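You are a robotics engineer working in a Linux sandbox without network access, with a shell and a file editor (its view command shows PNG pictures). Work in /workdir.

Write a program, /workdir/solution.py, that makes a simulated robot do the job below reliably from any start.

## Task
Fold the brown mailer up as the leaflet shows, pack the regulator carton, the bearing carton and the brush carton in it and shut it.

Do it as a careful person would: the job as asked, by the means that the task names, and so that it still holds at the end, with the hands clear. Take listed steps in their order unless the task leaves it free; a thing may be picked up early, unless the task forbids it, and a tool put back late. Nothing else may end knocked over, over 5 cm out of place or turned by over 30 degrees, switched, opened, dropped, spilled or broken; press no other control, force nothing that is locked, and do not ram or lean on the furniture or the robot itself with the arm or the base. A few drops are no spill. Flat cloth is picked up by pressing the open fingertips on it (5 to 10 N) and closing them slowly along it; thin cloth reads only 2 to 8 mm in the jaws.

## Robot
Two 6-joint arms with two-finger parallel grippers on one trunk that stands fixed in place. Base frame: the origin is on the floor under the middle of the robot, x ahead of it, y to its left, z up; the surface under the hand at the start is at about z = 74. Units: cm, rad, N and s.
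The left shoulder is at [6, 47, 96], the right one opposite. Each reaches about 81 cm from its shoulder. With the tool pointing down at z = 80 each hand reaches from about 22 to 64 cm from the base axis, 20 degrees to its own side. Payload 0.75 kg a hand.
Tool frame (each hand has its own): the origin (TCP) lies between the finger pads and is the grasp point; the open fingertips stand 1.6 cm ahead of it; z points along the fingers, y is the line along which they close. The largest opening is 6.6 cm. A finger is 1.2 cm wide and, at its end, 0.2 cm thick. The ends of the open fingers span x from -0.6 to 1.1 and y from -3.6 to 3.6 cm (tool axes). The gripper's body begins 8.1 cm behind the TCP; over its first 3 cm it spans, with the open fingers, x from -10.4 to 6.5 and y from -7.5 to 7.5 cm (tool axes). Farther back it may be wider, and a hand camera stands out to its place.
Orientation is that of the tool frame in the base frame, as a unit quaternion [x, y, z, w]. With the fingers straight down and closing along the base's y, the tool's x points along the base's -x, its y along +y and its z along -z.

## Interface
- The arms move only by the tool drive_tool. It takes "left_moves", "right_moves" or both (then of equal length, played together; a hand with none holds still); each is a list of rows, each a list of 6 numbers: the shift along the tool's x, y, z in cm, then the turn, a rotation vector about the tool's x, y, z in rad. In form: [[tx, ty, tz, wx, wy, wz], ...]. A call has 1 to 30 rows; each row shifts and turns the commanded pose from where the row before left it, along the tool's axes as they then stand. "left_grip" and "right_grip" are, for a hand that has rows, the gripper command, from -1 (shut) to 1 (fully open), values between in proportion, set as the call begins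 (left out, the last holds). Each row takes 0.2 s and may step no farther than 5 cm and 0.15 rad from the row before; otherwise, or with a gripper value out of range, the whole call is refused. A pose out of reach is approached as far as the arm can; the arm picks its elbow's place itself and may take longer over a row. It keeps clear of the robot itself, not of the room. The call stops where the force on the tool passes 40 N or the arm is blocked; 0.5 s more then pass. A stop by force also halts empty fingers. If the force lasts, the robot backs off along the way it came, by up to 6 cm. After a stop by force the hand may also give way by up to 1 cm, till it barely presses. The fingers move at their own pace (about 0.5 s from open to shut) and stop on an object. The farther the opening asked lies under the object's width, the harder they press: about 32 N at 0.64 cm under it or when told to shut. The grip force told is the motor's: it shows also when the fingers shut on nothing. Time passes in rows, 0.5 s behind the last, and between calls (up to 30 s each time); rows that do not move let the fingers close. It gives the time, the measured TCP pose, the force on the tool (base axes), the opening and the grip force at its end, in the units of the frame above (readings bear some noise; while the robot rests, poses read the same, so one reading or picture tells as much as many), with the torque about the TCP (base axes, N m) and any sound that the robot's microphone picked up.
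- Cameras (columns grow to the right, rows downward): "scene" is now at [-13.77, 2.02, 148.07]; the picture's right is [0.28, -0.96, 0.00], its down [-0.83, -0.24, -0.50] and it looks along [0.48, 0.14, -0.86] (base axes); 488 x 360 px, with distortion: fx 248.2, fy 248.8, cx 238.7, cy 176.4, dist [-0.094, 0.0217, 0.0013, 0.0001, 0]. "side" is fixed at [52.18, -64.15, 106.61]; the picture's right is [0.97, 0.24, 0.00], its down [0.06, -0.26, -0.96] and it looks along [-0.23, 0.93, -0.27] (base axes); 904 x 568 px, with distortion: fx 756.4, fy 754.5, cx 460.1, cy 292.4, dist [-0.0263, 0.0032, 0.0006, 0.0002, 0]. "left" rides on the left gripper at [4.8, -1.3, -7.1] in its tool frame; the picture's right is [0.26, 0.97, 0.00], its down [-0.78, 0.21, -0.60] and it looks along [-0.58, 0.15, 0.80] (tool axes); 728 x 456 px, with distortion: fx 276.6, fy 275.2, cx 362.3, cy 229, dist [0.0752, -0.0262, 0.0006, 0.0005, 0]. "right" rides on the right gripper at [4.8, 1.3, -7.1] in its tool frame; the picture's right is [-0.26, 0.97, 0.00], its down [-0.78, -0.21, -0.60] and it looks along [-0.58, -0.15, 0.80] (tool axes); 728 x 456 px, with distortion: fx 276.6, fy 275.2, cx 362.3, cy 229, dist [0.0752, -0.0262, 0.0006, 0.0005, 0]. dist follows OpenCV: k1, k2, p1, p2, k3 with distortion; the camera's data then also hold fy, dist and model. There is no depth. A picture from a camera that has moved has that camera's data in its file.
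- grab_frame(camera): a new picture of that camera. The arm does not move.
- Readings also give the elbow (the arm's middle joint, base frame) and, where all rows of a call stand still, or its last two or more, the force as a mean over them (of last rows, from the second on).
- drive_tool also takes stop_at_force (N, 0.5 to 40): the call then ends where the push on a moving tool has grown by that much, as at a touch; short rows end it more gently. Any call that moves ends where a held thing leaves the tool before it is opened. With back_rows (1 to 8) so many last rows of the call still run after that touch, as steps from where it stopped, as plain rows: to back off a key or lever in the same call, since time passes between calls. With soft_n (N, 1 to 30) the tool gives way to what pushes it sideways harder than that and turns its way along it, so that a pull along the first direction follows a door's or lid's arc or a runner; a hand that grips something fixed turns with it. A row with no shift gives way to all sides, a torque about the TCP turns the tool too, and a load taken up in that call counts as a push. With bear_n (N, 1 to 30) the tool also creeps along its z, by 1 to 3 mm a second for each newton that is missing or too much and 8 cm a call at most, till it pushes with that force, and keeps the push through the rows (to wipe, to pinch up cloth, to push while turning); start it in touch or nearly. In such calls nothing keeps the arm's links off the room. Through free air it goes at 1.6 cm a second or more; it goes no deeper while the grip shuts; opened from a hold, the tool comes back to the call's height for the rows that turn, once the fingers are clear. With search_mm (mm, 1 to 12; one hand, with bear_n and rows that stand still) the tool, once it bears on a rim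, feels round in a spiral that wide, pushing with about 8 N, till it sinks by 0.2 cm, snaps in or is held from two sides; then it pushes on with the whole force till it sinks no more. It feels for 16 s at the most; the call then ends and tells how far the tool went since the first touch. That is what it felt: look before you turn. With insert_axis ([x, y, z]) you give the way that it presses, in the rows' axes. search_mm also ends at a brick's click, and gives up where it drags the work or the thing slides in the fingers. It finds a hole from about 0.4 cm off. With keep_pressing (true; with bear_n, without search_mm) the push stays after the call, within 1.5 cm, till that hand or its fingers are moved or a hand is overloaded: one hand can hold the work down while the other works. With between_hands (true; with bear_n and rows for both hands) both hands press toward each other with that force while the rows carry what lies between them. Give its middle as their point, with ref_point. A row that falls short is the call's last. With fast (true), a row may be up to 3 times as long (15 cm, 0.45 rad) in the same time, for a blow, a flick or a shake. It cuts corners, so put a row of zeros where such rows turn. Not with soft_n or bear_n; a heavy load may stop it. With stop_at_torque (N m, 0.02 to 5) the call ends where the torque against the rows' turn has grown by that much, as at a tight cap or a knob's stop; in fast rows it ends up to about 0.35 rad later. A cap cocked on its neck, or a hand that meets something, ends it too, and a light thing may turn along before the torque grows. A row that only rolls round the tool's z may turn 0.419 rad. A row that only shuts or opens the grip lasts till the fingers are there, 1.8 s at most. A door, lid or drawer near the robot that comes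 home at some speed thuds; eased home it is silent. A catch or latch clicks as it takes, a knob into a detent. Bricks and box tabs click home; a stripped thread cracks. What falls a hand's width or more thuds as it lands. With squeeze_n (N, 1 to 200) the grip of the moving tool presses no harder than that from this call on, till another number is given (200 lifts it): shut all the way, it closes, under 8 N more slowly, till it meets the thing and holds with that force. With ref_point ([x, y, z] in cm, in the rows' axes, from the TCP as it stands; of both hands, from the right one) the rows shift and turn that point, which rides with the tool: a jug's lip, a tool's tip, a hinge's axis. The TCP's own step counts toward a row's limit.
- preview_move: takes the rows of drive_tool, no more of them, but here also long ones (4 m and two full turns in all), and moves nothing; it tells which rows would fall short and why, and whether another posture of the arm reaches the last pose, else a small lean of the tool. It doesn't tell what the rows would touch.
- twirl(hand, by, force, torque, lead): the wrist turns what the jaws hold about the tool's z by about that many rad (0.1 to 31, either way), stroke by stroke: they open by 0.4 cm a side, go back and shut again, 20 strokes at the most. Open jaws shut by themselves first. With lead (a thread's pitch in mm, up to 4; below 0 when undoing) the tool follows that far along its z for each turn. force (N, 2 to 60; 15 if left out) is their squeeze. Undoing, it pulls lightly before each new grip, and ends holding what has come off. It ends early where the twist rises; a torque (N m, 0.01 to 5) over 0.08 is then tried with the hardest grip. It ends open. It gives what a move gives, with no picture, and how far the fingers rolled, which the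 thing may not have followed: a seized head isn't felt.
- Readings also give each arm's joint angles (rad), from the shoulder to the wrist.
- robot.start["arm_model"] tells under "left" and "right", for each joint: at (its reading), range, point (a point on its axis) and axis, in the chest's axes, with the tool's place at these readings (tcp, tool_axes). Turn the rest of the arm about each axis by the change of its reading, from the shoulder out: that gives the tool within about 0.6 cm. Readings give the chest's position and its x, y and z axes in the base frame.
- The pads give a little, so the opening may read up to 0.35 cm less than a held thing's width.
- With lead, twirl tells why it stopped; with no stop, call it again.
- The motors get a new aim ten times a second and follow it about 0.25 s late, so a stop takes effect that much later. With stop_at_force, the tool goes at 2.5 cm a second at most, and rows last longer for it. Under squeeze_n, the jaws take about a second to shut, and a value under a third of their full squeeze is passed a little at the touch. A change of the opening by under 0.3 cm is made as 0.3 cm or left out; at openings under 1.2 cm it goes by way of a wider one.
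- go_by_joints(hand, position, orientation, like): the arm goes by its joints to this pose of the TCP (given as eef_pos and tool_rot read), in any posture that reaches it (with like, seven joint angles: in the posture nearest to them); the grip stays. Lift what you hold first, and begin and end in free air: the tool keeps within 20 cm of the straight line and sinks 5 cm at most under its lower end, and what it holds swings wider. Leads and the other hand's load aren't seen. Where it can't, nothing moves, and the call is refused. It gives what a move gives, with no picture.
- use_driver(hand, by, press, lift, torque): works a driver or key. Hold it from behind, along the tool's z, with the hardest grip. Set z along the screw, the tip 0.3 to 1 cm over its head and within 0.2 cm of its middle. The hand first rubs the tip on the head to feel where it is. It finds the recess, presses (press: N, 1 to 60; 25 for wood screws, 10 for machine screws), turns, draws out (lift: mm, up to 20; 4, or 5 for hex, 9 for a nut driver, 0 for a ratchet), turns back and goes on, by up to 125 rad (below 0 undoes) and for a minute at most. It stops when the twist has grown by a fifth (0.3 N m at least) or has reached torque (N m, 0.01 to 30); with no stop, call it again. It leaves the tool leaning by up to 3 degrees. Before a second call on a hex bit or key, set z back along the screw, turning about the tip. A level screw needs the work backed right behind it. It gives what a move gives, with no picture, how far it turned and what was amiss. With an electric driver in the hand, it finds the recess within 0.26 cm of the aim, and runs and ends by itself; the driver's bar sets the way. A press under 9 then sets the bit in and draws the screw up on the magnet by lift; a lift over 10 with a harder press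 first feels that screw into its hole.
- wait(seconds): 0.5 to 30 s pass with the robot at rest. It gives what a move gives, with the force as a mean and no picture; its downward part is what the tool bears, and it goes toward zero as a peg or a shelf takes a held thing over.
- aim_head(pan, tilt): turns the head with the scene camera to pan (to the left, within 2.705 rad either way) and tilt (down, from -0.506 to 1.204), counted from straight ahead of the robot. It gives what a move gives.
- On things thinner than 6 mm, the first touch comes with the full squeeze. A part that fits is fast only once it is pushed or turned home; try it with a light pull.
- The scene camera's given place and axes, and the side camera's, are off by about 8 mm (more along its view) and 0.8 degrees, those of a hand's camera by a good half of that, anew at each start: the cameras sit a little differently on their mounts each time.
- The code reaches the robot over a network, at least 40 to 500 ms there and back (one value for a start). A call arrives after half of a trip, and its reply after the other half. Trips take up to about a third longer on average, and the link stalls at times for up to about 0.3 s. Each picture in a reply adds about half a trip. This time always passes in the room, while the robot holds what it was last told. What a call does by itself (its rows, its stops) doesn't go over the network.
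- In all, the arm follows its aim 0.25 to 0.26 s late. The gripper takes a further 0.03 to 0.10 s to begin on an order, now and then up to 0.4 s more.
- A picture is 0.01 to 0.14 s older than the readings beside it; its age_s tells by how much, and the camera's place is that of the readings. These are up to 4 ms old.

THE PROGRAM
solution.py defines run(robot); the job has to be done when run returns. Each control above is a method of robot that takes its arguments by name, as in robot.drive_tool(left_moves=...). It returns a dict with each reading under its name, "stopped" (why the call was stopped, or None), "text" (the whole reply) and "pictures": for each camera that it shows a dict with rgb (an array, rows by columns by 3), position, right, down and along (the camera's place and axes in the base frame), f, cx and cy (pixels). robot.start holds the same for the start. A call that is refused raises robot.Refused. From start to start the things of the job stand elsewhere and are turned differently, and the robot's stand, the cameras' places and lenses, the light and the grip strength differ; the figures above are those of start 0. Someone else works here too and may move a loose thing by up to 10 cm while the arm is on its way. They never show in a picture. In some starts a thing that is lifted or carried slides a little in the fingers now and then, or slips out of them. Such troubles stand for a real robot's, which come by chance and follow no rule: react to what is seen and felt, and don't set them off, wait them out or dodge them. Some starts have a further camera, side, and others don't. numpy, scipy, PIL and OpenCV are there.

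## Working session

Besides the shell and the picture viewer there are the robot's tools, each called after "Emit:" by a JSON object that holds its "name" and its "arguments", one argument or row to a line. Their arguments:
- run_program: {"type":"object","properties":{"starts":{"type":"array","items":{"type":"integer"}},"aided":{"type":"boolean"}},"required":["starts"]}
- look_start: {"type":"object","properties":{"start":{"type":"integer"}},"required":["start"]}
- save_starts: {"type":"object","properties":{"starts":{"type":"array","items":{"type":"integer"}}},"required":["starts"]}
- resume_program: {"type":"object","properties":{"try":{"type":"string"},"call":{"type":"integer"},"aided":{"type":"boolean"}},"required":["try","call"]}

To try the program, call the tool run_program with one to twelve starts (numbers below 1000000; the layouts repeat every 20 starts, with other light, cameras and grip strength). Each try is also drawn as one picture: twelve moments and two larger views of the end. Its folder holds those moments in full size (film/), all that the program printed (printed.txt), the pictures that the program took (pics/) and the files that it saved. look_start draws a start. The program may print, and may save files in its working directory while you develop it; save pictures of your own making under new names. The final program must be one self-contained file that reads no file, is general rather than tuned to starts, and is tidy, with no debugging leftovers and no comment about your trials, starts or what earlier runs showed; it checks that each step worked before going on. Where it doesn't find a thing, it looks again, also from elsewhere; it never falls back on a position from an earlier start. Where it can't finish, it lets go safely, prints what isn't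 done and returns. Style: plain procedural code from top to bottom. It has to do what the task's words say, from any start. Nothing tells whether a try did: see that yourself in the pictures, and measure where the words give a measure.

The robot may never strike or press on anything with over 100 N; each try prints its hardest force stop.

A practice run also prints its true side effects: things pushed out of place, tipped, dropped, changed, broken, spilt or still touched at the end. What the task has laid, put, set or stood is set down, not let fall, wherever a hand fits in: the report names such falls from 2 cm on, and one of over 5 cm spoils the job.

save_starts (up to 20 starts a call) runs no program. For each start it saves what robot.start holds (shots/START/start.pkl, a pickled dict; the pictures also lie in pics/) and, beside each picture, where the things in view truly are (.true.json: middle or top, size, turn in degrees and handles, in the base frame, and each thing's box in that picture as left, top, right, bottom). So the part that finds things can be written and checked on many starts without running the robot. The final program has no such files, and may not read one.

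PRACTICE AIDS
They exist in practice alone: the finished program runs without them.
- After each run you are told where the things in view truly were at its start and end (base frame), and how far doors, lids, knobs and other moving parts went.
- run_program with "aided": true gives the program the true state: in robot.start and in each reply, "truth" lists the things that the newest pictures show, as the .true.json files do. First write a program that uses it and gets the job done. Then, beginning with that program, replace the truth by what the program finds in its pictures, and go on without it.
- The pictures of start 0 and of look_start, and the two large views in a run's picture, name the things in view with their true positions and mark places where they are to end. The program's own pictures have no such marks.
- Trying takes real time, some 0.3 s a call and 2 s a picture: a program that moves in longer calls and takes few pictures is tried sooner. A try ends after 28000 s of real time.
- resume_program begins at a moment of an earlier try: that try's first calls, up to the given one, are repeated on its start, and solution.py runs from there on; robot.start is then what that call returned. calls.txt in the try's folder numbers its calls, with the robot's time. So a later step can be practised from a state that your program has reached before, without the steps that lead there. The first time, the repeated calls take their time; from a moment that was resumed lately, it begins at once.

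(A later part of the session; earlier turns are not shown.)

```bash
cd /workdir && sed -n 1265,1700p mailer.py
```

```text
def straddle(h, panel, spare):
    """Stand one open finger on the bench, spare off a panel's edge, and tip the other one onto the panel.

    The moment on the wrist tells which of them bears. Tells whether they stand on different levels.
    """
    edge, out, _, mount, aside = EDGES[panel]
    R, axis = leaning(out, 4.2, mount, aside), np.cross(out, UP)
    p = edge + spare * out + across(R, out) * OPEN / 2
    descend(h, at(p, R), (3, 1.9, 1.1) if local_tip(h)[2] > 3 else (1.3, 1.1), OPEN)
    move(h, [at(p + 0.2 * UP, R, -4 * UP)], step=0.45)
    press(h, -19 * UP)
    stance = local_pose(h)
    for a in np.arange(0.55, 3.4, 0.55):
        move(h, [at(*swung(stance, stance[0] - across(R, out) * OPEN / 2, axis, a), -19 * UP)])
        if S['reading'][h + '_moment'] @ rz(S['place'][2]) @ axis < -0.33:
            return True
    lift_off(h, 1.2)
    return False


def rock(h, panel, spare):
    """Clamp a flat panel between a finger on it by its hinge and one at its edge, and tip it up.

    The crease then keeps it a little off the bench. The clamp holds only close to the hinge, so
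    this gives back a better spare for another try, from the edge that the fingers have felt.
    """
    edge, out, length, _, _ = EDGES[panel]
    for spare in spare + vec(0, 0.4, 0.8):
        if straddle(h, panel, spare):
            break
    else:
        return spare - 0.8
    move(h, [aim(h)] * 3, SHUT, squeeze_n=16)
    stance, span = local_pose(h), width(h)
    if span > 4.5:
        hinge = stance[0] + out * (span / 2 - length)
        move(h, [at(*swung(stance, hinge, np.cross(out, UP), a), -19 * UP - 3 * out) for a in range(4, 49, 4)])
    S['angles'][panel] = 14 if width(h) > max(4.5, span - 0.5) else 4
    move(h, [aim(h)[:2]] * 2 + [lifted(aim(h), 2.5), at(stance[0] + 6 * UP, stance[1])], OPEN, free=True, squeeze_n=200)
    return spare + (span - OPEN + 0.4 if span > 4.5 else 0.3)


def by_inner_wall(h, v, a, r):
    """A pinch on the inner wall, r from its hinge, with that wall raised by a."""
    out = SIDE[h] * U
    hinge = 16.4 * out + vec(0, v, MID_CARD)
    return swung((hinge + r * out, leaning(out, 90, V)), hinge, np.cross(out, UP), a)


def bend_overhang(h):
    """Bend up an inner wall that juts out over the bench's edge, with one finger under it."""
    s = SIDE[h]
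    above, before, level, under = [at(vec(s * u, -3.5, z), leaning(s * U, 62, V))
                                   for u, z in ((25.5, 9), (24.5, 3), (24, 1.2), (20.4, 1.2))]
    goto(h, above, OPEN)
    move(h, [before], free=True)
    move(h, [level, under], step=1)
    move(h, [at(*by_inner_wall(h, -3.5, 28, 4.4))], step=0.5)
    S['angles'][h + '_inner'] = 14 if pinch(h, aim(h)) else 4
    move(h, [at(*by_inner_wall(h, -3.5, a, 4.4)) for a in (35, 42, 50, 50, 42, 35, 28)])
    move(h, [at(*by_inner_wall(h, -3.5, 28, r)) for r in (4.4, 4.4, 4.4, 10)]
         + [at(*by_inner_wall(h, -3.5, 40, 11))], OPEN, free=True)


def pry(h, panel):
    """See to it that the front wall or an inner wall stands off the bench."""
    (edge, out, _, mount, aside), spare = EDGES[panel], SPARE
    for _ in range(6):
        glance(h, {'back': 8, 'lid': 3, 'tuck': 10, panel: 12})
        if S['angles'][panel] > PRIED:
            return
        if panel != 'front' and inland(SIDE[h] * 21.6, -3.5, S['place']) < -1.6:
            bend_overhang(h)
        else:
            goto(h, at(edge - 3 * out + 7 * UP, leaning(out, 0, mount, aside)), OPEN)
            spare = rock(h, panel, spare)
    raise Stuck(f'the {panel.replace("_", " ")} wall does not come off the bench')


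def scoop(h, panel, hinge, R, depth):
    """Get an open finger under a pried panel, push it upright and pinch it depth below its edge."""
    _, out, length, _, _ = EDGES[panel]
    first = S['angles'][panel]
    drop = np.clip(length * sin(first) - 0.6, 0.8, 1.6)

    def by_edge(a, spare):
        return at(hinge + out * (length * cos(a) + spare - OPEN / 2) + UP * max(0.6, length * sin(a) - drop), R)

    goto(h, lifted(by_edge(first, 1.0), 6), OPEN)
    descend(h, by_edge(first, 1.0), (2, 0))
    move(h, [by_edge(a, np.interp(a, (50, 76), (-0.5, 0.2))) for a in np.linspace(first, 76, 9)], step=0.7)
    grip = at(hinge + UP * (length - depth), R)
    move(h, [at(hinge + UP * (length - drop - 0.3), R), grip], 2.4, step=0.7)
    if pinch(h, grip, 4):
        return True
    move(h, [tip(h)] * 3 + [lifted(tip(h), 5)], OPEN, free=True)
    return False


# ---------------------------------------------------------------- bringing the blank into place

def hold_down(h, u, v, R, force=32):
    move(h, [at(vec(u, v, 3), R), at(vec(u, v, 1.2), R)], SHUT, free=True)
    move(h, [at(vec(u, v, 0.5), R, -8 * UP)], step=0.4)
    press(h, -force * UP)


def steady(h):
    """Hold the flat blank down at the best of the points that the hand reaches."""
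    points = [(14, -3), (14, 3), (6, -3), (6, 3), (0, -3), (3, -10), (-2, -10)]
    ways = product(points, (15, 25, 32, 38, 44), (0, 20, -20, 40, -40), (90, 60, 120, 30, 0))
    for (u, v), tilt, aside, roll in sorted(ways, key=lambda way: 12 * points.index(way[0]) + way[1] + abs(way[2]) / 4):
        p = at(vec(u, v, 0.3), np.eye(3))[0]
        away = turn(UP, aside) @ unit((p - shoulder(h)) * (1, 1, 0))
        R = pointing(UP * cos(tilt) - away * sin(tilt), away) @ rz(np.radians(roll))
        if (reaches(h, (p, R), 2.5) and headroom((p, R)) > 0.8
                and value_at(p + 2 * vec(U, -U, V, -V), S['heights']).max() < 1):
            goto(h, lifted((p, R), 8.7), SHUT)
            hold_down(h, u, v, rz(S['place'][2]).T @ R, 28)
            return
    raise Stuck('there is no place to hold the blank down')


def haul(h, grip, stops, lift):
    """Slide the mailer through these places by a part that the hand pinches."""
    path = []
    for goal in stops:
        for place in np.linspace(S['place'], goal, 2 + int(abs(goal - S['place'])[2] / 0.15))[1:]:
            S['place'] = place
            path.append(at(grip[0] + lift * UP, grip[1]))
    move(h, path + [at(*grip)] * 3, step=1.2)
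    unsure(1.5, 0.1)


def drag(goal, arrived):
    """Move the blank toward a place by its right inner wall, until arrived() says that it will do."""
    h = 'right'
    for _ in range(4):
        if arrived():
            return
        pry(h, 'right_inner')
        grip = by_inner_wall(h, -1.2, 42, 4.9)
        goto(h, at(*by_inner_wall(h, -1.2, 50, 11)), OPEN)
        move(h, [at(*by_inner_wall(h, -1.2, 42, 8.5))], free=True)
        move(h, [at(*grip)], step=1.2)
        if pinch(h, aim(h)):
            haul(h, grip, [goal], 0.3)
        move(h, [at(*by_inner_wall(h, -1.2, 35, 4.9))] * 2)
        move(h, [aim(h)] * 3 + [at(*by_inner_wall(h, -1.2, 42, 11))], 4, free=True)
        search({'right_inner': 8})
    if not arrived() and not is_at(goal):
        raise Stuck('the blank does not come to where the hands can fold it')


def tuck_in_reach():
    return all(reaches('left', at(p, leaning(V, 0, U)), 2) for p in (vec(-2, 27, 0), vec(4.3, 27.3, 1)))


def by_tuck(a, u, lean, length=TUCK_V - WALL_V, r=3.1):
    """A pinch on the tuck flap from above, with back wall and lid raised together by a."""
    hinge = vec(u, WALL_V + length * cos(a), MID_CARD + length * sin(a))
    return hinge + r * vec(0, -sin(lean), cos(lean)), turn(U, lean) @ leaning(V, 0, U)


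def take_flat_tuck():
    """Pry the tuck flap up and pinch it with the left hand, while the right one holds the blank."""
    before, spare, taken = S['place'], SPARE, False
    steady('right')
    for _ in range(7):
        glance('left', {'tuck': 12}, pose=(EDGES['tuck'][0] + vec(0, -3, 9), leaning(V, 5, U)))
        if np.linalg.norm(S['place'] - before) > 3:
            break
        if S['angles']['tuck'] < PRIED:
            spare = rock('left', 'tuck', spare)
            continue
        taken = scoop('left', 'tuck', vec(4.3, TUCK_V, MID_CARD), leaning(V, 0, U), 3.7)
        if taken:
            break
    lift_off('right', 6)
    goto('right', parked('right'))
    return taken


def fetch_blank():
    """Draw the blank to the robot by its tuck flap and keep hold of that."""
    h = 'left'
    for _ in range(4):
        drag(HANDY, tuck_in_reach)
        if take_flat_tuck():
            move(h, [at(*by_tuck(15, 4.3, 5))], step=1)
            haul(h, by_tuck(15, 4.3, 5), [vec(*NEAR[:2], S['place'][2]), NEAR], 0)
            if pinches_card(h):
                S['angles'].update(back=8, lid=6, tuck=80)
                return
            S['angles']['tuck'] = 30
            move(h, [tip(h)] * 3 + [lifted(tip(h), 8)], OPEN, free=True)
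        goto(h, parked(h), OPEN)
        clear_bench()
    raise Stuck('the tuck flap cannot be taken')


def place_blank():
    """Raise the back wall by the tuck flap, then slide the blank to the folding place.

    A pull along the lid keeps it straight, so that only the back wall's crease gives.
    """
    h, holder = 'left', 'right'
    sight('scene', {'back': 4, 'lid': 6}, skip=('tuck',))
    goto(holder, at(vec(19, 0, 9), tool(holder, 0, 42)), OPEN)
    sight(holder, {'back': 4, 'lid': 6}, skip=('tuck',))
    hold_down(holder, 13.5, 1.5, tool(holder, 0, 42))
    u, lean = local_tip(h)[0], 5
    for a, new_lean, pull in ([(a, 0, 4) for a in range(26, 104, 11)]
                              + [(114, 9, 4), (125, 20, 4), (105, 8, 3), (85, 10, 2), (75, 18, 2), (66, 24, 0)]):
        length, lean = np.linalg.norm(local_tip(h)[1:] - by_tuck(0, 0, lean, 0)[0][1:]), new_lean
        move(h, [at(*by_tuck(a, u, lean, length), pull * vec(0, cos(a), sin(a)))], step=1.5)
    lift_off(holder, 8)
    goto(holder, (vec(*S['folding'][:2], 91) - (2, 21, 0), SQUARE @ tool(holder, 0, 28, 90)), OPEN)
    if pinches_card(h):
        haul(h, by_tuck(66, u, 26, length), [S['folding'] + (0.6, 0, 0)], 0.2)  # the lid gives a little
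    move(h, [aim(h)] * 3 + [at(*by_tuck(66, u, 28, length, 8.5))], OPEN, free=True)
    S['angles'].update(back=52, lid=2, tuck=15)
    goto(h, at(vec(-12, 2, 24), tool(h, 0, 24, 45)))
    loose, doubts = {'back': 8, 'lid': 5, 'tuck': 20}, [{'back': 30}, {'back': 10}]
    if not sight('scene', loose, doubts):
        search(loose, doubts)
    drag(S['folding'], room_all_round)


def room_all_round():
    """Whether the blank lies at the folding place, with room for a gripper between it and the robot's beam."""
    off = S['place'] - S['folding']
    return np.linalg.norm(off * (1.5, 1, 20)) < 3 and S['place'][0] - 25 * abs(off[2]) > BEAM_X + 19


def hold_flat(h, u):
    """Hold the blank down by the side wall on the hand's own side."""
    glance(h, {'back': 6, 'lid': 3, 'tuck': 10})
    goto(h, at(vec(u + SIDE[h], 0, 8), tool(h, 10, 38)))
    hold_down(h, u, 0, tool(h, 10, 38))


def pry_panels():
    """Pry up the panels that are needed later, while all around them still lies flat.

    The right hand then goes on holding the blank down until the left ears are in.
    """
    hold_flat('left', -13)
    pry('right', 'right_inner')
    hold_flat('right', 14.8)
    lift_off('left', 8)
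    pry('left', 'left_inner')
    pry('left', 'front')


# ---------------------------------------------------------------- front and back walls, ears

# A crease springs back by some 65 degrees, so each wall and ear is folded far past upright.

def on_wall(side, a, r, u, off):
    """A point r up the front (side -1) or back (side 1) wall at angle a, and off outside it."""
    return vec(u, side * (WALL_V + r * cos(a) + off * sin(a)), MID_CARD + r * sin(a) - off * cos(a))


def into_wall(side, a):
    return vec(0, -side * sin(a), cos(a))


def crease(h, side, goal):
    """Press a wall that lies over the base on down to an angle, and tell whether it got there."""
    for force in (14, 22, 28) + (31,) * 10:
        p = local_tip(h)
        a = np.degrees(np.arctan2(p[2] - 0.35, side * p[1] - WALL_V))
        if a > goal:
            break
        press(h, rz(S['place'][2]) @ into_wall(side, a) * force)
        if np.linalg.norm(local_tip(h) - p) > 1.5:
            break
    return a > goal - 2


def overfold_back(goal):
    """Push the lid over to the front from behind, working down it to the back wall."""
    h, first = 'left', S['angles']['back'] - 2

    def way(a, r, tilt, u=-4.5, off=0.6):
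        R = tool(h, np.interp(a, (48, 80), (-1, 12)), tilt, 90)
        return at(on_wall(1, a, r, u, off), R, into_wall(1, a) * max(0, a - 55) * 0.27 / r)

    _, behind, top = on_wall(1, first, 24, 0, 0) + (0, 0.9, 0.6)
    arc = [(65, 17, 78), (80, 17, 80), (95, 17, 80), (108, 17, 72), (120, 16, 62), (130, 13, 52), (136, 9.5, 40),
           (141, 6.8, 30)]
    goto(h, at(vec(-7, 5, 27), tool(h, 0, 60, 90)), SHUT)
    move(h, [at(vec(-5.5, behind, top + 4), tool(h, -5, 74, 90))], free=True)
    move(h, [at(vec(-5.5, behind, top - 1.5), tool(h, -4, 76, 90)), way(first, 17, 78, off=2.5)], step=2, free=True)
    move(h, [way(first, 17, 78)] + [way(*point) for point in arc if point[0] > first], step=2)
    move(h, [way(147, 6.5, 25, off=0.35)], step=0.5)
    creased = crease(h, 1, goal)
    move(h, [tip(h)] + [way(*point) for point in arc[:0:-1]] + [way(72, 17, 78), way(72, 21, 70, -11, 2)],
         step=2, free=True)
    move(h, [at(vec(-17, 2, 23), tool(h, 0, 50, 90))], free=True)
    S['angles'].update(back=86, left_back_ear=-26, right_back_ear=-26)
    return creased


def fold_back():
    for goal in (155, 156, 157):
        creased = overfold_back(goal)
        glance('left', {'back': 10, 'front': 8, 'left_back_ear': 10}, [{'back': 70}, {'back': 50}])
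        if S['angles']['back'] > (75 if creased else 88):
            return
    if S['angles']['back'] < 78:
        raise Stuck('the back wall does not stay up')


def reach_front(R):
    for pose in (at(vec(-20, -6, 20), tool('left', 0, 20, 60)), at(vec(-12, -9, 14), R)):
        goto('left', pose)


def raise_front():
    """Get an open finger under the pried front wall and push it past upright."""
    h, R = 'left', leaning(-V, 5, -U)
    reach_front(R)
    goto(h, at(vec(4, -9, 8), R), OPEN)
    move(h, [at(vec(4, -10.15, 0.35), R, -3 * UP)], step=0.45)
    press(h, -4 * UP)
    level = local_tip(h)[2] - MID_CARD

    def way(a):
        r, off = np.interp(a, (0, 40, 80), (6.5, 6.2, 5.6)), np.interp(a, (40, 90), (0, 0.2))
        p = on_wall(-1, a, r, 4, off) + vec(0, 3, level + 0.2 * (1 - cos(a)))
        return at(p, R, np.interp(a, (30, 60), (4, 0)) * V)

    move(h, [(*way(0)[:2], way(0)[2] - 4 * UP)] + [way(a) for a in range(8, 41, 8)], step=0.5)
    move(h, [way(a) for a in np.linspace(40, 110, 9)[1:]], step=1.2)
    move(h, [way(a) for a in range(100, 49, -10)] + [lifted(way(45), 6)], free=True)


def overfold_front(goal):
    h, R = 'left', leaning(-V, 12, -U)

    def way(a, off=0.5):
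        return at(on_wall(-1, a, 6, 4, off), R, into_wall(-1, a) * (a - 50) * 0.045)

    goto(h, at(vec(4, -13, 9.5), R), SHUT)
    move(h, [at(vec(4, v, z), R) for v, z in ((-13, 3), (-11.2, 3), (-9.6, 4.6))]
         + [way(a) for a in range(80, 141, 10)], step=1.5)
    move(h, [way(148, off=0.3)], step=0.5)
    crease(h, -1, goal)
    move(h, [tip(h)] + [way(a) for a in range(140, 69, -10)] + [at(vec(4, -10, 10), R)], step=1.5, free=True)
    S['angles'].update(front=82, left_front_ear=-6, right_front_ear=-6)


def fold_front():
    for goal in (146, 149, 152):
        if S['angles']['front'] < 35:
            if S['angles']['front'] < PRIED:
                pry('left', 'front')
            raise_front()
        else:
            reach_front(leaning(-V, 12, -U))
        overfold_front(goal)
        glance('left', {'back': 6, 'front': 6, 'left_back_ear': 10, 'left_front_ear': 8},
               [{'front': a} for a in (55, 25, 5)])
        if S['angles']['front'] > 74:
            return
    raise Stuck('the front wall does not stay up')


def push_ear(h, side):
    """Swing an ear of the front (side -1) or back (side 1) wall in, and tell whether the finger got round.

    The finger pushes low, so that the wall stays up.
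    """
    s, z = SIDE[h], 3.4 if side > 0 else 2.9

    def way(a, r=4.3, off=0.75):
        def blend(*values):
            return np.interp(a, (-20, 30, 90, 120, 160), values)

        R = (tool(h, blend(-2, 5, -10, -14, -15), blend(52, 58, 58, 58, 58), 76) if side > 0 else
             tool(h, blend(-13, -20, -10, 0, 8), blend(44, 48, 54, 57, 54), blend(50, 60, 75, 80, 100)))
        v = 5.8 - r * sin(a) + off * cos(a) + z * blend(0.1, 0.1, 0.12, 0.25, 0.4)
        return at(vec(s * (8.5 + r * cos(a) + off * sin(a)), side * v, z), R,
                  -vec(s * sin(a), side * cos(a), 0) * np.interp(a, (0, 155), (0, 2.5)))

    first = -42 if side > 0 else -20
    goto(h, lifted(way(-20, 11, 1 if side > 0 else -3), 5), SHUT)
    if not move(h, [way(first, 7.5, 1.5) if side > 0 else way(first, 9, 0), way(first, 4.4, 1.5)]):
        lift_off(h, 6)
        return False
    done = (move(h, [way(a) for a in (first, first / 2, *range(0, 121, 15))], step=1.0)
            and move(h, [way(a) for a in (135, 145, 160)], step=1.0))
    move(h, [way(a) for a in (140, 120, 100, 80)] + [lifted(way(80, 4, 9), 3)], step=1.5, free=True)
    return done


def fold_ears(h, walls):
    """Fold one side's ears in. walls holds the angles to which the walls sink in doing so."""
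    ears = {h + '_back_ear': 1, h + '_front_ear': -1}
    for _ in range(3):
        for ear, side in ears.items():
            if S['angles'][ear] < 60 and push_ear(h, side):
                S['angles'][ear] = 86
        S['angles'].update(walls)
        glance(h, dict.fromkeys([*walls, *ears], 10), [{ear: a} for ear in ears for a in (35, -10)])
        if all(S['angles'][ear] > 60 for ear in ears):
            return
    raise Stuck(f'the {h} ears do not stay in')


def hold_front(h):
    """Pinch the front wall, set it upright and press the mailer down by it."""
    s = SIDE[h]
    R, p = turn(V, s * 17) @ leaning(-V, 0, s * U), vec(s * 5, -WALL_V, 4.8)
    for _ in range(3):
        top = p - 3.4 * cos(S['angles']['front']) * V
        goto(h, at(top + vec(s * 2, 0, 9), R), 6)
        move(h, [at(top, R)], free=True)
        if pinch(h, at(p, R), 6):
            press(h, -18 * UP)
            S['angles']['front'] = 90
            return
        leave_front(h)
        glance(h, {'front': 10})
    raise Stuck('the front wall cannot be held')


def leave_front(h):
    move(h, [tip(h)] * 3 + [lifted(tip(h), 0, 6)], 3, free=True)


def fold_left_ears():
    fold_ears('left', {'back': 78, 'front': 68})
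```

```bash
cd /workdir && sed -n 1700,2093p mailer.py
```

```text
def fold_right_ears():
    hold_front('left')
    lift_off('right', 8)
    glance('right', {'back': 10, 'right_back_ear': 10, 'right_front_ear': 10})
    fold_ears('right', {'back': 66})


# ---------------------------------------------------------------- side walls

def raise_side(h):
    """Pinch the inner wall and bring the outer wall upright by it once, to crease it."""
    s, R = SIDE[h], turn(U, 9) @ leaning(SIDE[h] * U, 0, -V)

    def way(a):
        return at(vec(s * (8.82 + 7.58 * cos(a)), -1.4, 4.33 + 7.58 * sin(a)), R)

    for _ in range(4):
        pry(h, h + '_inner')
        if scoop(h, h + '_inner', vec(s * 16.4, -1.4, MID_CARD), R, 2.6):
            move(h, [way(a) for a in (10, 25, 40, 55, 70, 80, 90)], step=1)
            move(h, [way(a) for a in (75, 60, 45)], step=1)
            move(h, [way(45)] * 3 + [at(vec(s * 16.2, -1.4, 15), R)], OPEN, free=True)
            S['angles'].update(side_angles(h, 40, 2, 33))
            return
        S['angles'][h + '_inner'] = 25
    raise Stuck(f'the {h} inner wall cannot be taken')


def right_back(h):
    """Set the back wall just short of upright.

    Leaning more, it lifts its ear into the side wall's fold; leaning less, the lid's wing is in the way.
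    """
    s = SIDE[h]

    def way(a, u=5.0):
        R = tool(h, np.interp(a, (50, 80), (-8, 10)), 82, 90)
        return at(on_wall(1, a, 20.5, s * u, 0.6), R, into_wall(1, a) * max(0, a - 60) * 0.012)

    for goal in (88.5, 90.5, 93):
        if S['angles']['back'] < 84.5:
            goto(h, at(vec(s * 24, 4, 22), tool(h, 0, 45, 90)), SHUT)
            goto(h, way(52, 15))
            move(h, [way(a) for a in (52, 60, 75, 82)], step=2)
            move(h, [way(goal)], step=0.6)
            move(h, [way(82), way(76), way(70), way(70, 15)], step=2, free=True)
            goto(h, at(vec(s * 24, 2, 22), tool(h, 0, 45, 90)))
            S['angles']['back'] = 87
        glance(h, {'back': 6, **side_angles(h, 8, 8, 10)}, [{'back': 72}, side_angles(h, 90, 90, 90)])
        if S['angles']['back'] >= 84.5:
            return
    if S['angles']['back'] < 80:
        raise Stuck('the back wall does not stay upright')


def iron(h):
    """Push the side wall upright and press its top strip flat with the side of the shut fingers."""
    s = SIDE[h]

    def way(u, z, tilt=88, force=0):
        R = tool(h, -9, tilt, 90)
        return at(vec(s * u, -1.2, z) - R @ vec(1.7, 0, -2.4), R, force * vec(-s * (tilt - 58) / 110, 0, -1))

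    goto(h, way(24, 13, 70), SHUT)
    move(h, [way(22, 8.5, 82), way(16, 9), way(12, 9.3), way(9.2, 8.9)], step=1.2, free=True)
    for point in ((8.7, 7.9, 88, 6), (8.5, 7.3, 86, 29), (8.5, 7.2, 70, 27), (8.5, 7.2, 60, 24)):
        if not move(h, [way(*point)], step=0.4):
            break
    move(h, [way(8.5, 8, 58), way(11, 10.5, 58), way(17, 13.5, 55), way(24, 15, 50)], step=2, free=True)


def roll_side(h):
    """Roll the inner wall down inside with one finger, the other one outside, and press its tabs home."""
    s = SIDE[h]

    def way(u, z, tilt=0, jaws=OPEN, force=0):
        R = tool(h, 0, tilt, 178)
        return at(vec(s * u, -2.4, z) - across(R, s * U * cos(tilt) - UP * sin(tilt)) * jaws / 2, R, -force * UP)

    entry = [way(u, z, 17) for u, z in ((18, 13), (16, 11), (13, 9.6), (9, 8.8), (5, 7.4), (3.6, 6.6))]
    goto(h, at(vec(s * 24, -3, 17), tool(h, 0, 20, 120)))
    goto(h, entry[0], OPEN)
    move(h, entry[1:4], step=1.2, free=True)
    move(h, entry[4:], step=0.8)
    for u, z, tilt, jaws in ((3.6, 5.8, 12, 5.7), (4.2, 3.6, 6, 4.8), (5.0, 2.3, 2, 4.0), (5.8, 1.6, 0, 3.2)):
        move(h, [way(u, z, tilt, jaws)] * 2, jaws, step=0.7)
        if local_tip(h)[2] > z + 1.0 or width(h) > jaws + 0.35:
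            move(h, [way(3.6, 5.8, 12)] + entry[::-1], OPEN, step=1.2, free=True)
            return
    z = local_tip(h)[2]
    clamp = way(7.9, z + 0.7, 0, 1)
    move(h, [way(7.0, z + 0.2, 0, 2), way(7.9, z + 0.5, 0, 1), clamp], SHUT)
    move(h, [clamp] * 2)
    move(h, [clamp] * 3, SHUT, squeeze_n=8)
    for rise in (0.2, -0.3, -0.8):
        if S['clicks'] < 2 and width(h) < 1.6:
            move(h, [way(7.9, z + rise, 0, 1, 8)], step=0.3)
    move(h, [way(7.9, 2.2, 0, 1)] * 3, max(3.5, width(h) + 2), squeeze_n=200)
    move(h, [way(7.9, 6, 0, 1), at(vec(s * 8.4, -2.2, 10), turn(U, 9) @ tool(h, 0, 0, 178))], free=True)


def fold_side(h):
    """Fold a side wall over its ears until both its tabs have clicked into the base."""
    raise_side(h)
    S['clicks'] = 0
    for _ in range(4):
        right_back(h)
        for step in (iron, roll_side):
            step(h)
            if S['clicks'] >= 2:
                S['angles'].update(locked_side(h), back=88)
                return
        S['angles'].update(side_angles(h, 50, 45, 45))
    raise Stuck(f'the tabs of the {h} wall do not click in')


def fold_right_side():
    fold_side('right')


def fold_left_side():
    glance('right')
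    hold_front('right')
    leave_front('left')
    fold_side('left')


def place_tray():
    """Draw the tray closer by its front wall, which the right hand still holds."""
    h = 'right'
    glance('left')
    goto('left', parked('left'))
    for _ in range(3):
        grip = local_pose(h)
        move(h, [tip(h)])
        haul(h, grip, [S['packing']], 0.25)
        leave_front(h)
        glance(h, {'lid': 5})
        if is_at(S['packing']):
            break
        hold_front(h)
    else:
        raise Stuck('the tray does not come to where it can be packed')
    glance('left', {'lid': 5}, [{'tuck': 55}])
    if S['angles']['tuck'] > 35:
        straighten_tuck()


# ---------------------------------------------------------------- the lid

def on_lid(panel, p, R, force=(0, 0, 0), **angles):
    """A pose that is given on the flat blank and rides on a panel, the back wall being upright."""
    M, t = folded(panel, {'back': 90, **angles})
    return at(M @ p + t, M @ R, force)


def on_tuck(h, tuck, lid=0, u=4.5, force=(0, 0, 0)):
    return on_lid('tuck', vec(SIDE[h] * u, 26.7, MID_CARD), leaning(SIDE[h] * U, 90, -V), force, tuck=tuck, lid=lid)


def beside_lid(h):
    goto(h, at(vec(SIDE[h] * 24, 2, 21), tool(h, 0, 40)), OPEN)


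def take_tuck(h):
    """Pinch the tuck flap from the side."""
    tuck, lid = S['angles']['tuck'], S['angles']['lid']
    beside_lid(h)
    goto(h, on_tuck(h, tuck, lid, 16))
    for u in (4.5, 3.7, 3):
        move(h, [on_tuck(h, tuck, lid, u)], OPEN, free=True)
        if pinch(h, aim(h)):
            return
    raise Stuck('the tuck flap cannot be taken from the side')


def leave_tuck(h):
    tuck, lid = S['angles']['tuck'], S['angles']['lid']
    move(h, [on_tuck(h, tuck, lid, u) for u in (4.5, 4.5, 4.5, 17)], 4, free=True)


def straighten_tuck():
    """Bend back a tuck flap that hangs over the tray."""
    take_tuck('left')
    move('left', [on_tuck('left', a, force=-6 * UP) for a in (30, 15, 0, -12, -24, -10, 10)], step=1)
    S['angles'].update(lid=0, tuck=10)
    leave_tuck('left')
    beside_lid('left')
    check_tray('left')


def crease_tuck():
    """Fold the tuck flap with the left hand, which then keeps the lid steady by it."""
    chart_cartons()
    for h in ('right', 'left'):
        travel(h, watch_pose(h), OPEN)
        glance(h, {'lid': 5, 'tuck': 10})
    take_tuck('left')
    for angles in ((45, 60, 75, 90, 100, 112, 120), (90, 70, 45)):
        move('left', [on_tuck('left', a, force=-6 * UP) for a in angles], step=1)
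    S['angles'].update(lid=0, tuck=45)


def fold_wing(h):
    """Swing a wing in with one finger, then squeeze it onto the lid against the other."""
    s, wing = SIDE[h], h + '_wing'
    R = leaning(s * U, 90, V)

    def way(a, jaws=OPEN, r=4.7):
        return on_lid('lid', vec(s * (7.7 + r * cos(a) + 0.3 * sin(a)), 19,
                                 MID_CARD + r * sin(a) - 0.3 * cos(a) - jaws / 2), R)

    for _ in range(3):
        goto(h, way(-10, r=12), OPEN)
        move(h, [way(-22)], free=True)
        move(h, [way(a) for a in (-10, *range(0, 106, 15), 118)], step=0.8)
        for a, jaws in ((122, 4.9), (135, 3.9), (147, 3.0)):
            move(h, [way(a, jaws)] * 2, jaws, step=0.7)
        move(h, [on_lid('lid', vec(s * 3.2, 19, 0.5), R)] * 3, 1.0)
        move(h, [way(a) for a in (135, 110, 90, 75)], OPEN, step=1)
        move(h, [way(20, r=12)], free=True)
        S['angles'][wing] = 90
        reconsider(shoot('scene'), [{wing: 30}, {wing: 0}])
        if S['angles'][wing] > 60:
            return
    raise Stuck(f'the {h} wing does not stay folded')


def fold_wings():
    goto('right', at(vec(22, 2, 19), tool('right', 0, 50, 90)))
    fold_wing('right')
    take_tuck('right')
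    leave_tuck('left')
    press('right', -6 * UP)
    fold_wing('left')


def dip_lid(dips):
    """Swing the lid to these angles by the tuck flap, which leads its wings into the tray, and let go."""
    for angles in dips:
        move('right', [on_tuck('right', 48, a, force=-3 * UP) for a in angles], step=1)
    S['angles'].update(lid=dips[-1][-1], tuck=48)
    leave_tuck('right')
    S['angles'].update(lid=33, tuck=50)
    beside_lid('right')


def hold_rim():
    """Hold the tray down by the top of its left wall. The fingertips stop short of where the wing passes."""
    h, R = 'left', tool('left', -5, 58, 90)
    glance(h, {'lid': 6, 'tuck': 12})
    goto(h, at(vec(-18, -1, 13), R), SHUT)
    track(h, [at(vec(u, -1, z), R) for u, z in ((-10.5, 9), (-8.4, 8.3), (-8.3, 8.0))], step=1.5)
    move(h, [(*lifted(aim(h), -0.6), -5 * UP)], step=0.3)
    press(h, rz(S['place'][2]) @ vec(3, 0, -16))


def fork(lean):
    return turn(U, lean) @ tool('right', 0, 20, 90)


def outside(panel, v, lid, tuck=0, off=MID_CARD):
    """A point on the outer face of the lid or the tuck flap."""
    M, t = folded(panel, {'back': 90, 'lid': lid, 'tuck': tuck})
    return M @ vec(0, v, -off) + t


def tuck_in():
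    """With one finger on the lid and one on the tuck flap, curl the flap and lead it behind the front wall."""
    h, jaws, low = 'right', 4.0, 3.4

    def way(lid, tuck, off=MID_CARD):
        front = outside('tuck', TUCK_V + low, lid, tuck, off)
        span = outside('lid', TUCK_V - np.sqrt(jaws ** 2 - (low * sin(tuck)) ** 2) + low * cos(tuck), lid) - front
        lean = max(0, np.degrees(np.arctan2(span[2], span[1])))
        return at(front + vec(0, cos(lean), sin(lean)) * jaws / 2, fork(lean))

    glance(h, {'lid': 6, 'tuck': 12})
    beside_lid(h)
    hold_rim()
    S['place'] = S['place_for'][h]
    goto(h, at(vec(14, -3, 22), fork(0)), jaws)
    goto(h, way(33, 43, 3))
    track(h, [way(*point) for point in ((33, 43, 1), (33, 48), (33, 66), (35, 84), (38, 100), (42, 112), (47, 119),
                                        (54, 120), (62, 118), (70, 113))])
    move(h, [on_top(70, 12, jaws)], step=0.7)
    move('left', [tip('left'), lifted(tip('left'), 1.5, 2), lifted(tip('left'), 2, 8)], free=True)


def on_top(lid, lean=0, jaws=OPEN, force=0):
    """The rear finger on the lid near its front edge."""
    return at(outside('lid', 20, lid) - vec(0, cos(lean), sin(lean)) * jaws / 2, fork(lean), -force * UP)


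def press_lid():
    h = 'right'
    move(h, [on_top(72)], OPEN, step=0.7)
    move(h, [on_top(a, force=3) for a in (80, 87, 92)], step=0.5)
    if tip(h)[0][2] < on_top(92)[0][2] + 1.2:
        move(h, [on_top(94, force=12)], step=0.3)
    lift_off(h, 5)


def tucked():
    """Whether the tuck flap is behind the front wall; left to itself, it would spring farther open."""
    return S['angles']['lid'] > 56 and S['angles']['tuck'] > 85


def shut_lid():
    """Tuck the lid in and press it home; then see, with the hands clear, that it stays down."""
    dip_lid([(8, 16, 24, 32, 40, 50, 58, 66), (50, 40, 30)])
    for _ in range(4):
        if tucked():
            goto('right', lifted(on_top(66), 4), OPEN)
        else:
            tuck_in()
        press_lid()
        S['angles'].update(lid=90, tuck=90)
        goto('left', watch_pose('left'), OPEN)
        glance('right', {'lid': 12, 'tuck': 20},
               [{'lid': lid, 'tuck': tuck} for lid, tuck in ((78, 100), (66, 103), (60, 65), (50, 60), (35, 55))])
        if S['angles']['lid'] > 84:
            return
        if not tucked():
            take_tuck('right')
            dip_lid([(40, 30, 22)])
    raise Stuck('the lid does not stay shut')


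# ---------------------------------------------------------------- the job

def begin(robot):
    S.clear()
    S.update(
        robot=robot, reading=robot.start,
        clicks=0,  # the clicks heard
        carrier=None,  # the hand that carries a carton
        offset={h: np.zeros(6) for h in SIDE},  # true joint angles less those read
        aim={}, lead={}, command={}, push={},  # for each hand, the last row of plan_rows()
        estimate=np.zeros(33), covariance=np.diag(FIRST_SPREAD ** 2),  # see ERRORS_OF
        place=vec(0, 0, -np.pi / 2), angles=dict.fromkeys(PANELS, 0),  # the mailer and its folds
        place_for={},  # the mailer's place as each hand last saw it
        cartons={},  # the places of the cartons that are not packed yet
        inland=None, things=None, heights=np.zeros(GRID.shape[:2]),  # charts; heights has the cartons too
        folding=FOLDING, packing=PACKING)
    for h in SIDE:
        take_stock(h)


def let_go():
    """Set down a carton that is still in a hand, open both hands and lift them clear."""
    for h in SIDE:
        try:
            if S['carrier'] == h:
                move(h, [lifted(tip(h), TABLE + 0.6 - tip(h)[0][2])], step=0.5, stop_at_force=8)
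            move(h, [tip(h)] * 3, min(OPEN, width(h) + 2), squeeze_n=200)
            lift_off(h, np.clip(TABLE + 12 - tip(h)[0][2], 3, 12))
        except Stuck as trouble:
            print(f'The {h} hand is not clear: {trouble}.')


STEPS = (
    ('find the mailer', survey),
    ('move the cartons out of its way', clear_bench),
    ('take the blank by its tuck flap', fetch_blank),
    ('bring it to the folding place', place_blank),
    ('pry up its side and front panels', pry_panels),
    ('fold the back wall up', fold_back),
    ('fold the front wall up', fold_front),
    ('fold the left ears in', fold_left_ears),
    ('fold the right ears in', fold_right_ears),
    ('roll and lock the right wall', fold_right_side),
    ('roll and lock the left wall', fold_left_side),
    ('bring the tray to the packing place', place_tray),
    ('pack the regulator carton', lambda: pack('regulator')),
    ('pack the bearing carton', lambda: pack('bearing')),
    ('pack the brush carton', lambda: pack('brush')),
    ('fold the tuck flap', crease_tuck),
    ('fold the wings', fold_wings),
    ('shut the lid', shut_lid))


def run(robot):
    begin(robot)
    for number, (_, step) in enumerate(STEPS):
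        try:
            step()
        except Exception as trouble:
            let_go()
            print(f'Stopped, because {trouble}. Not done:', '; '.join(what for what, _ in STEPS[number:]) + '.')
            return
    print('The mailer is folded, packed and shut.')
```

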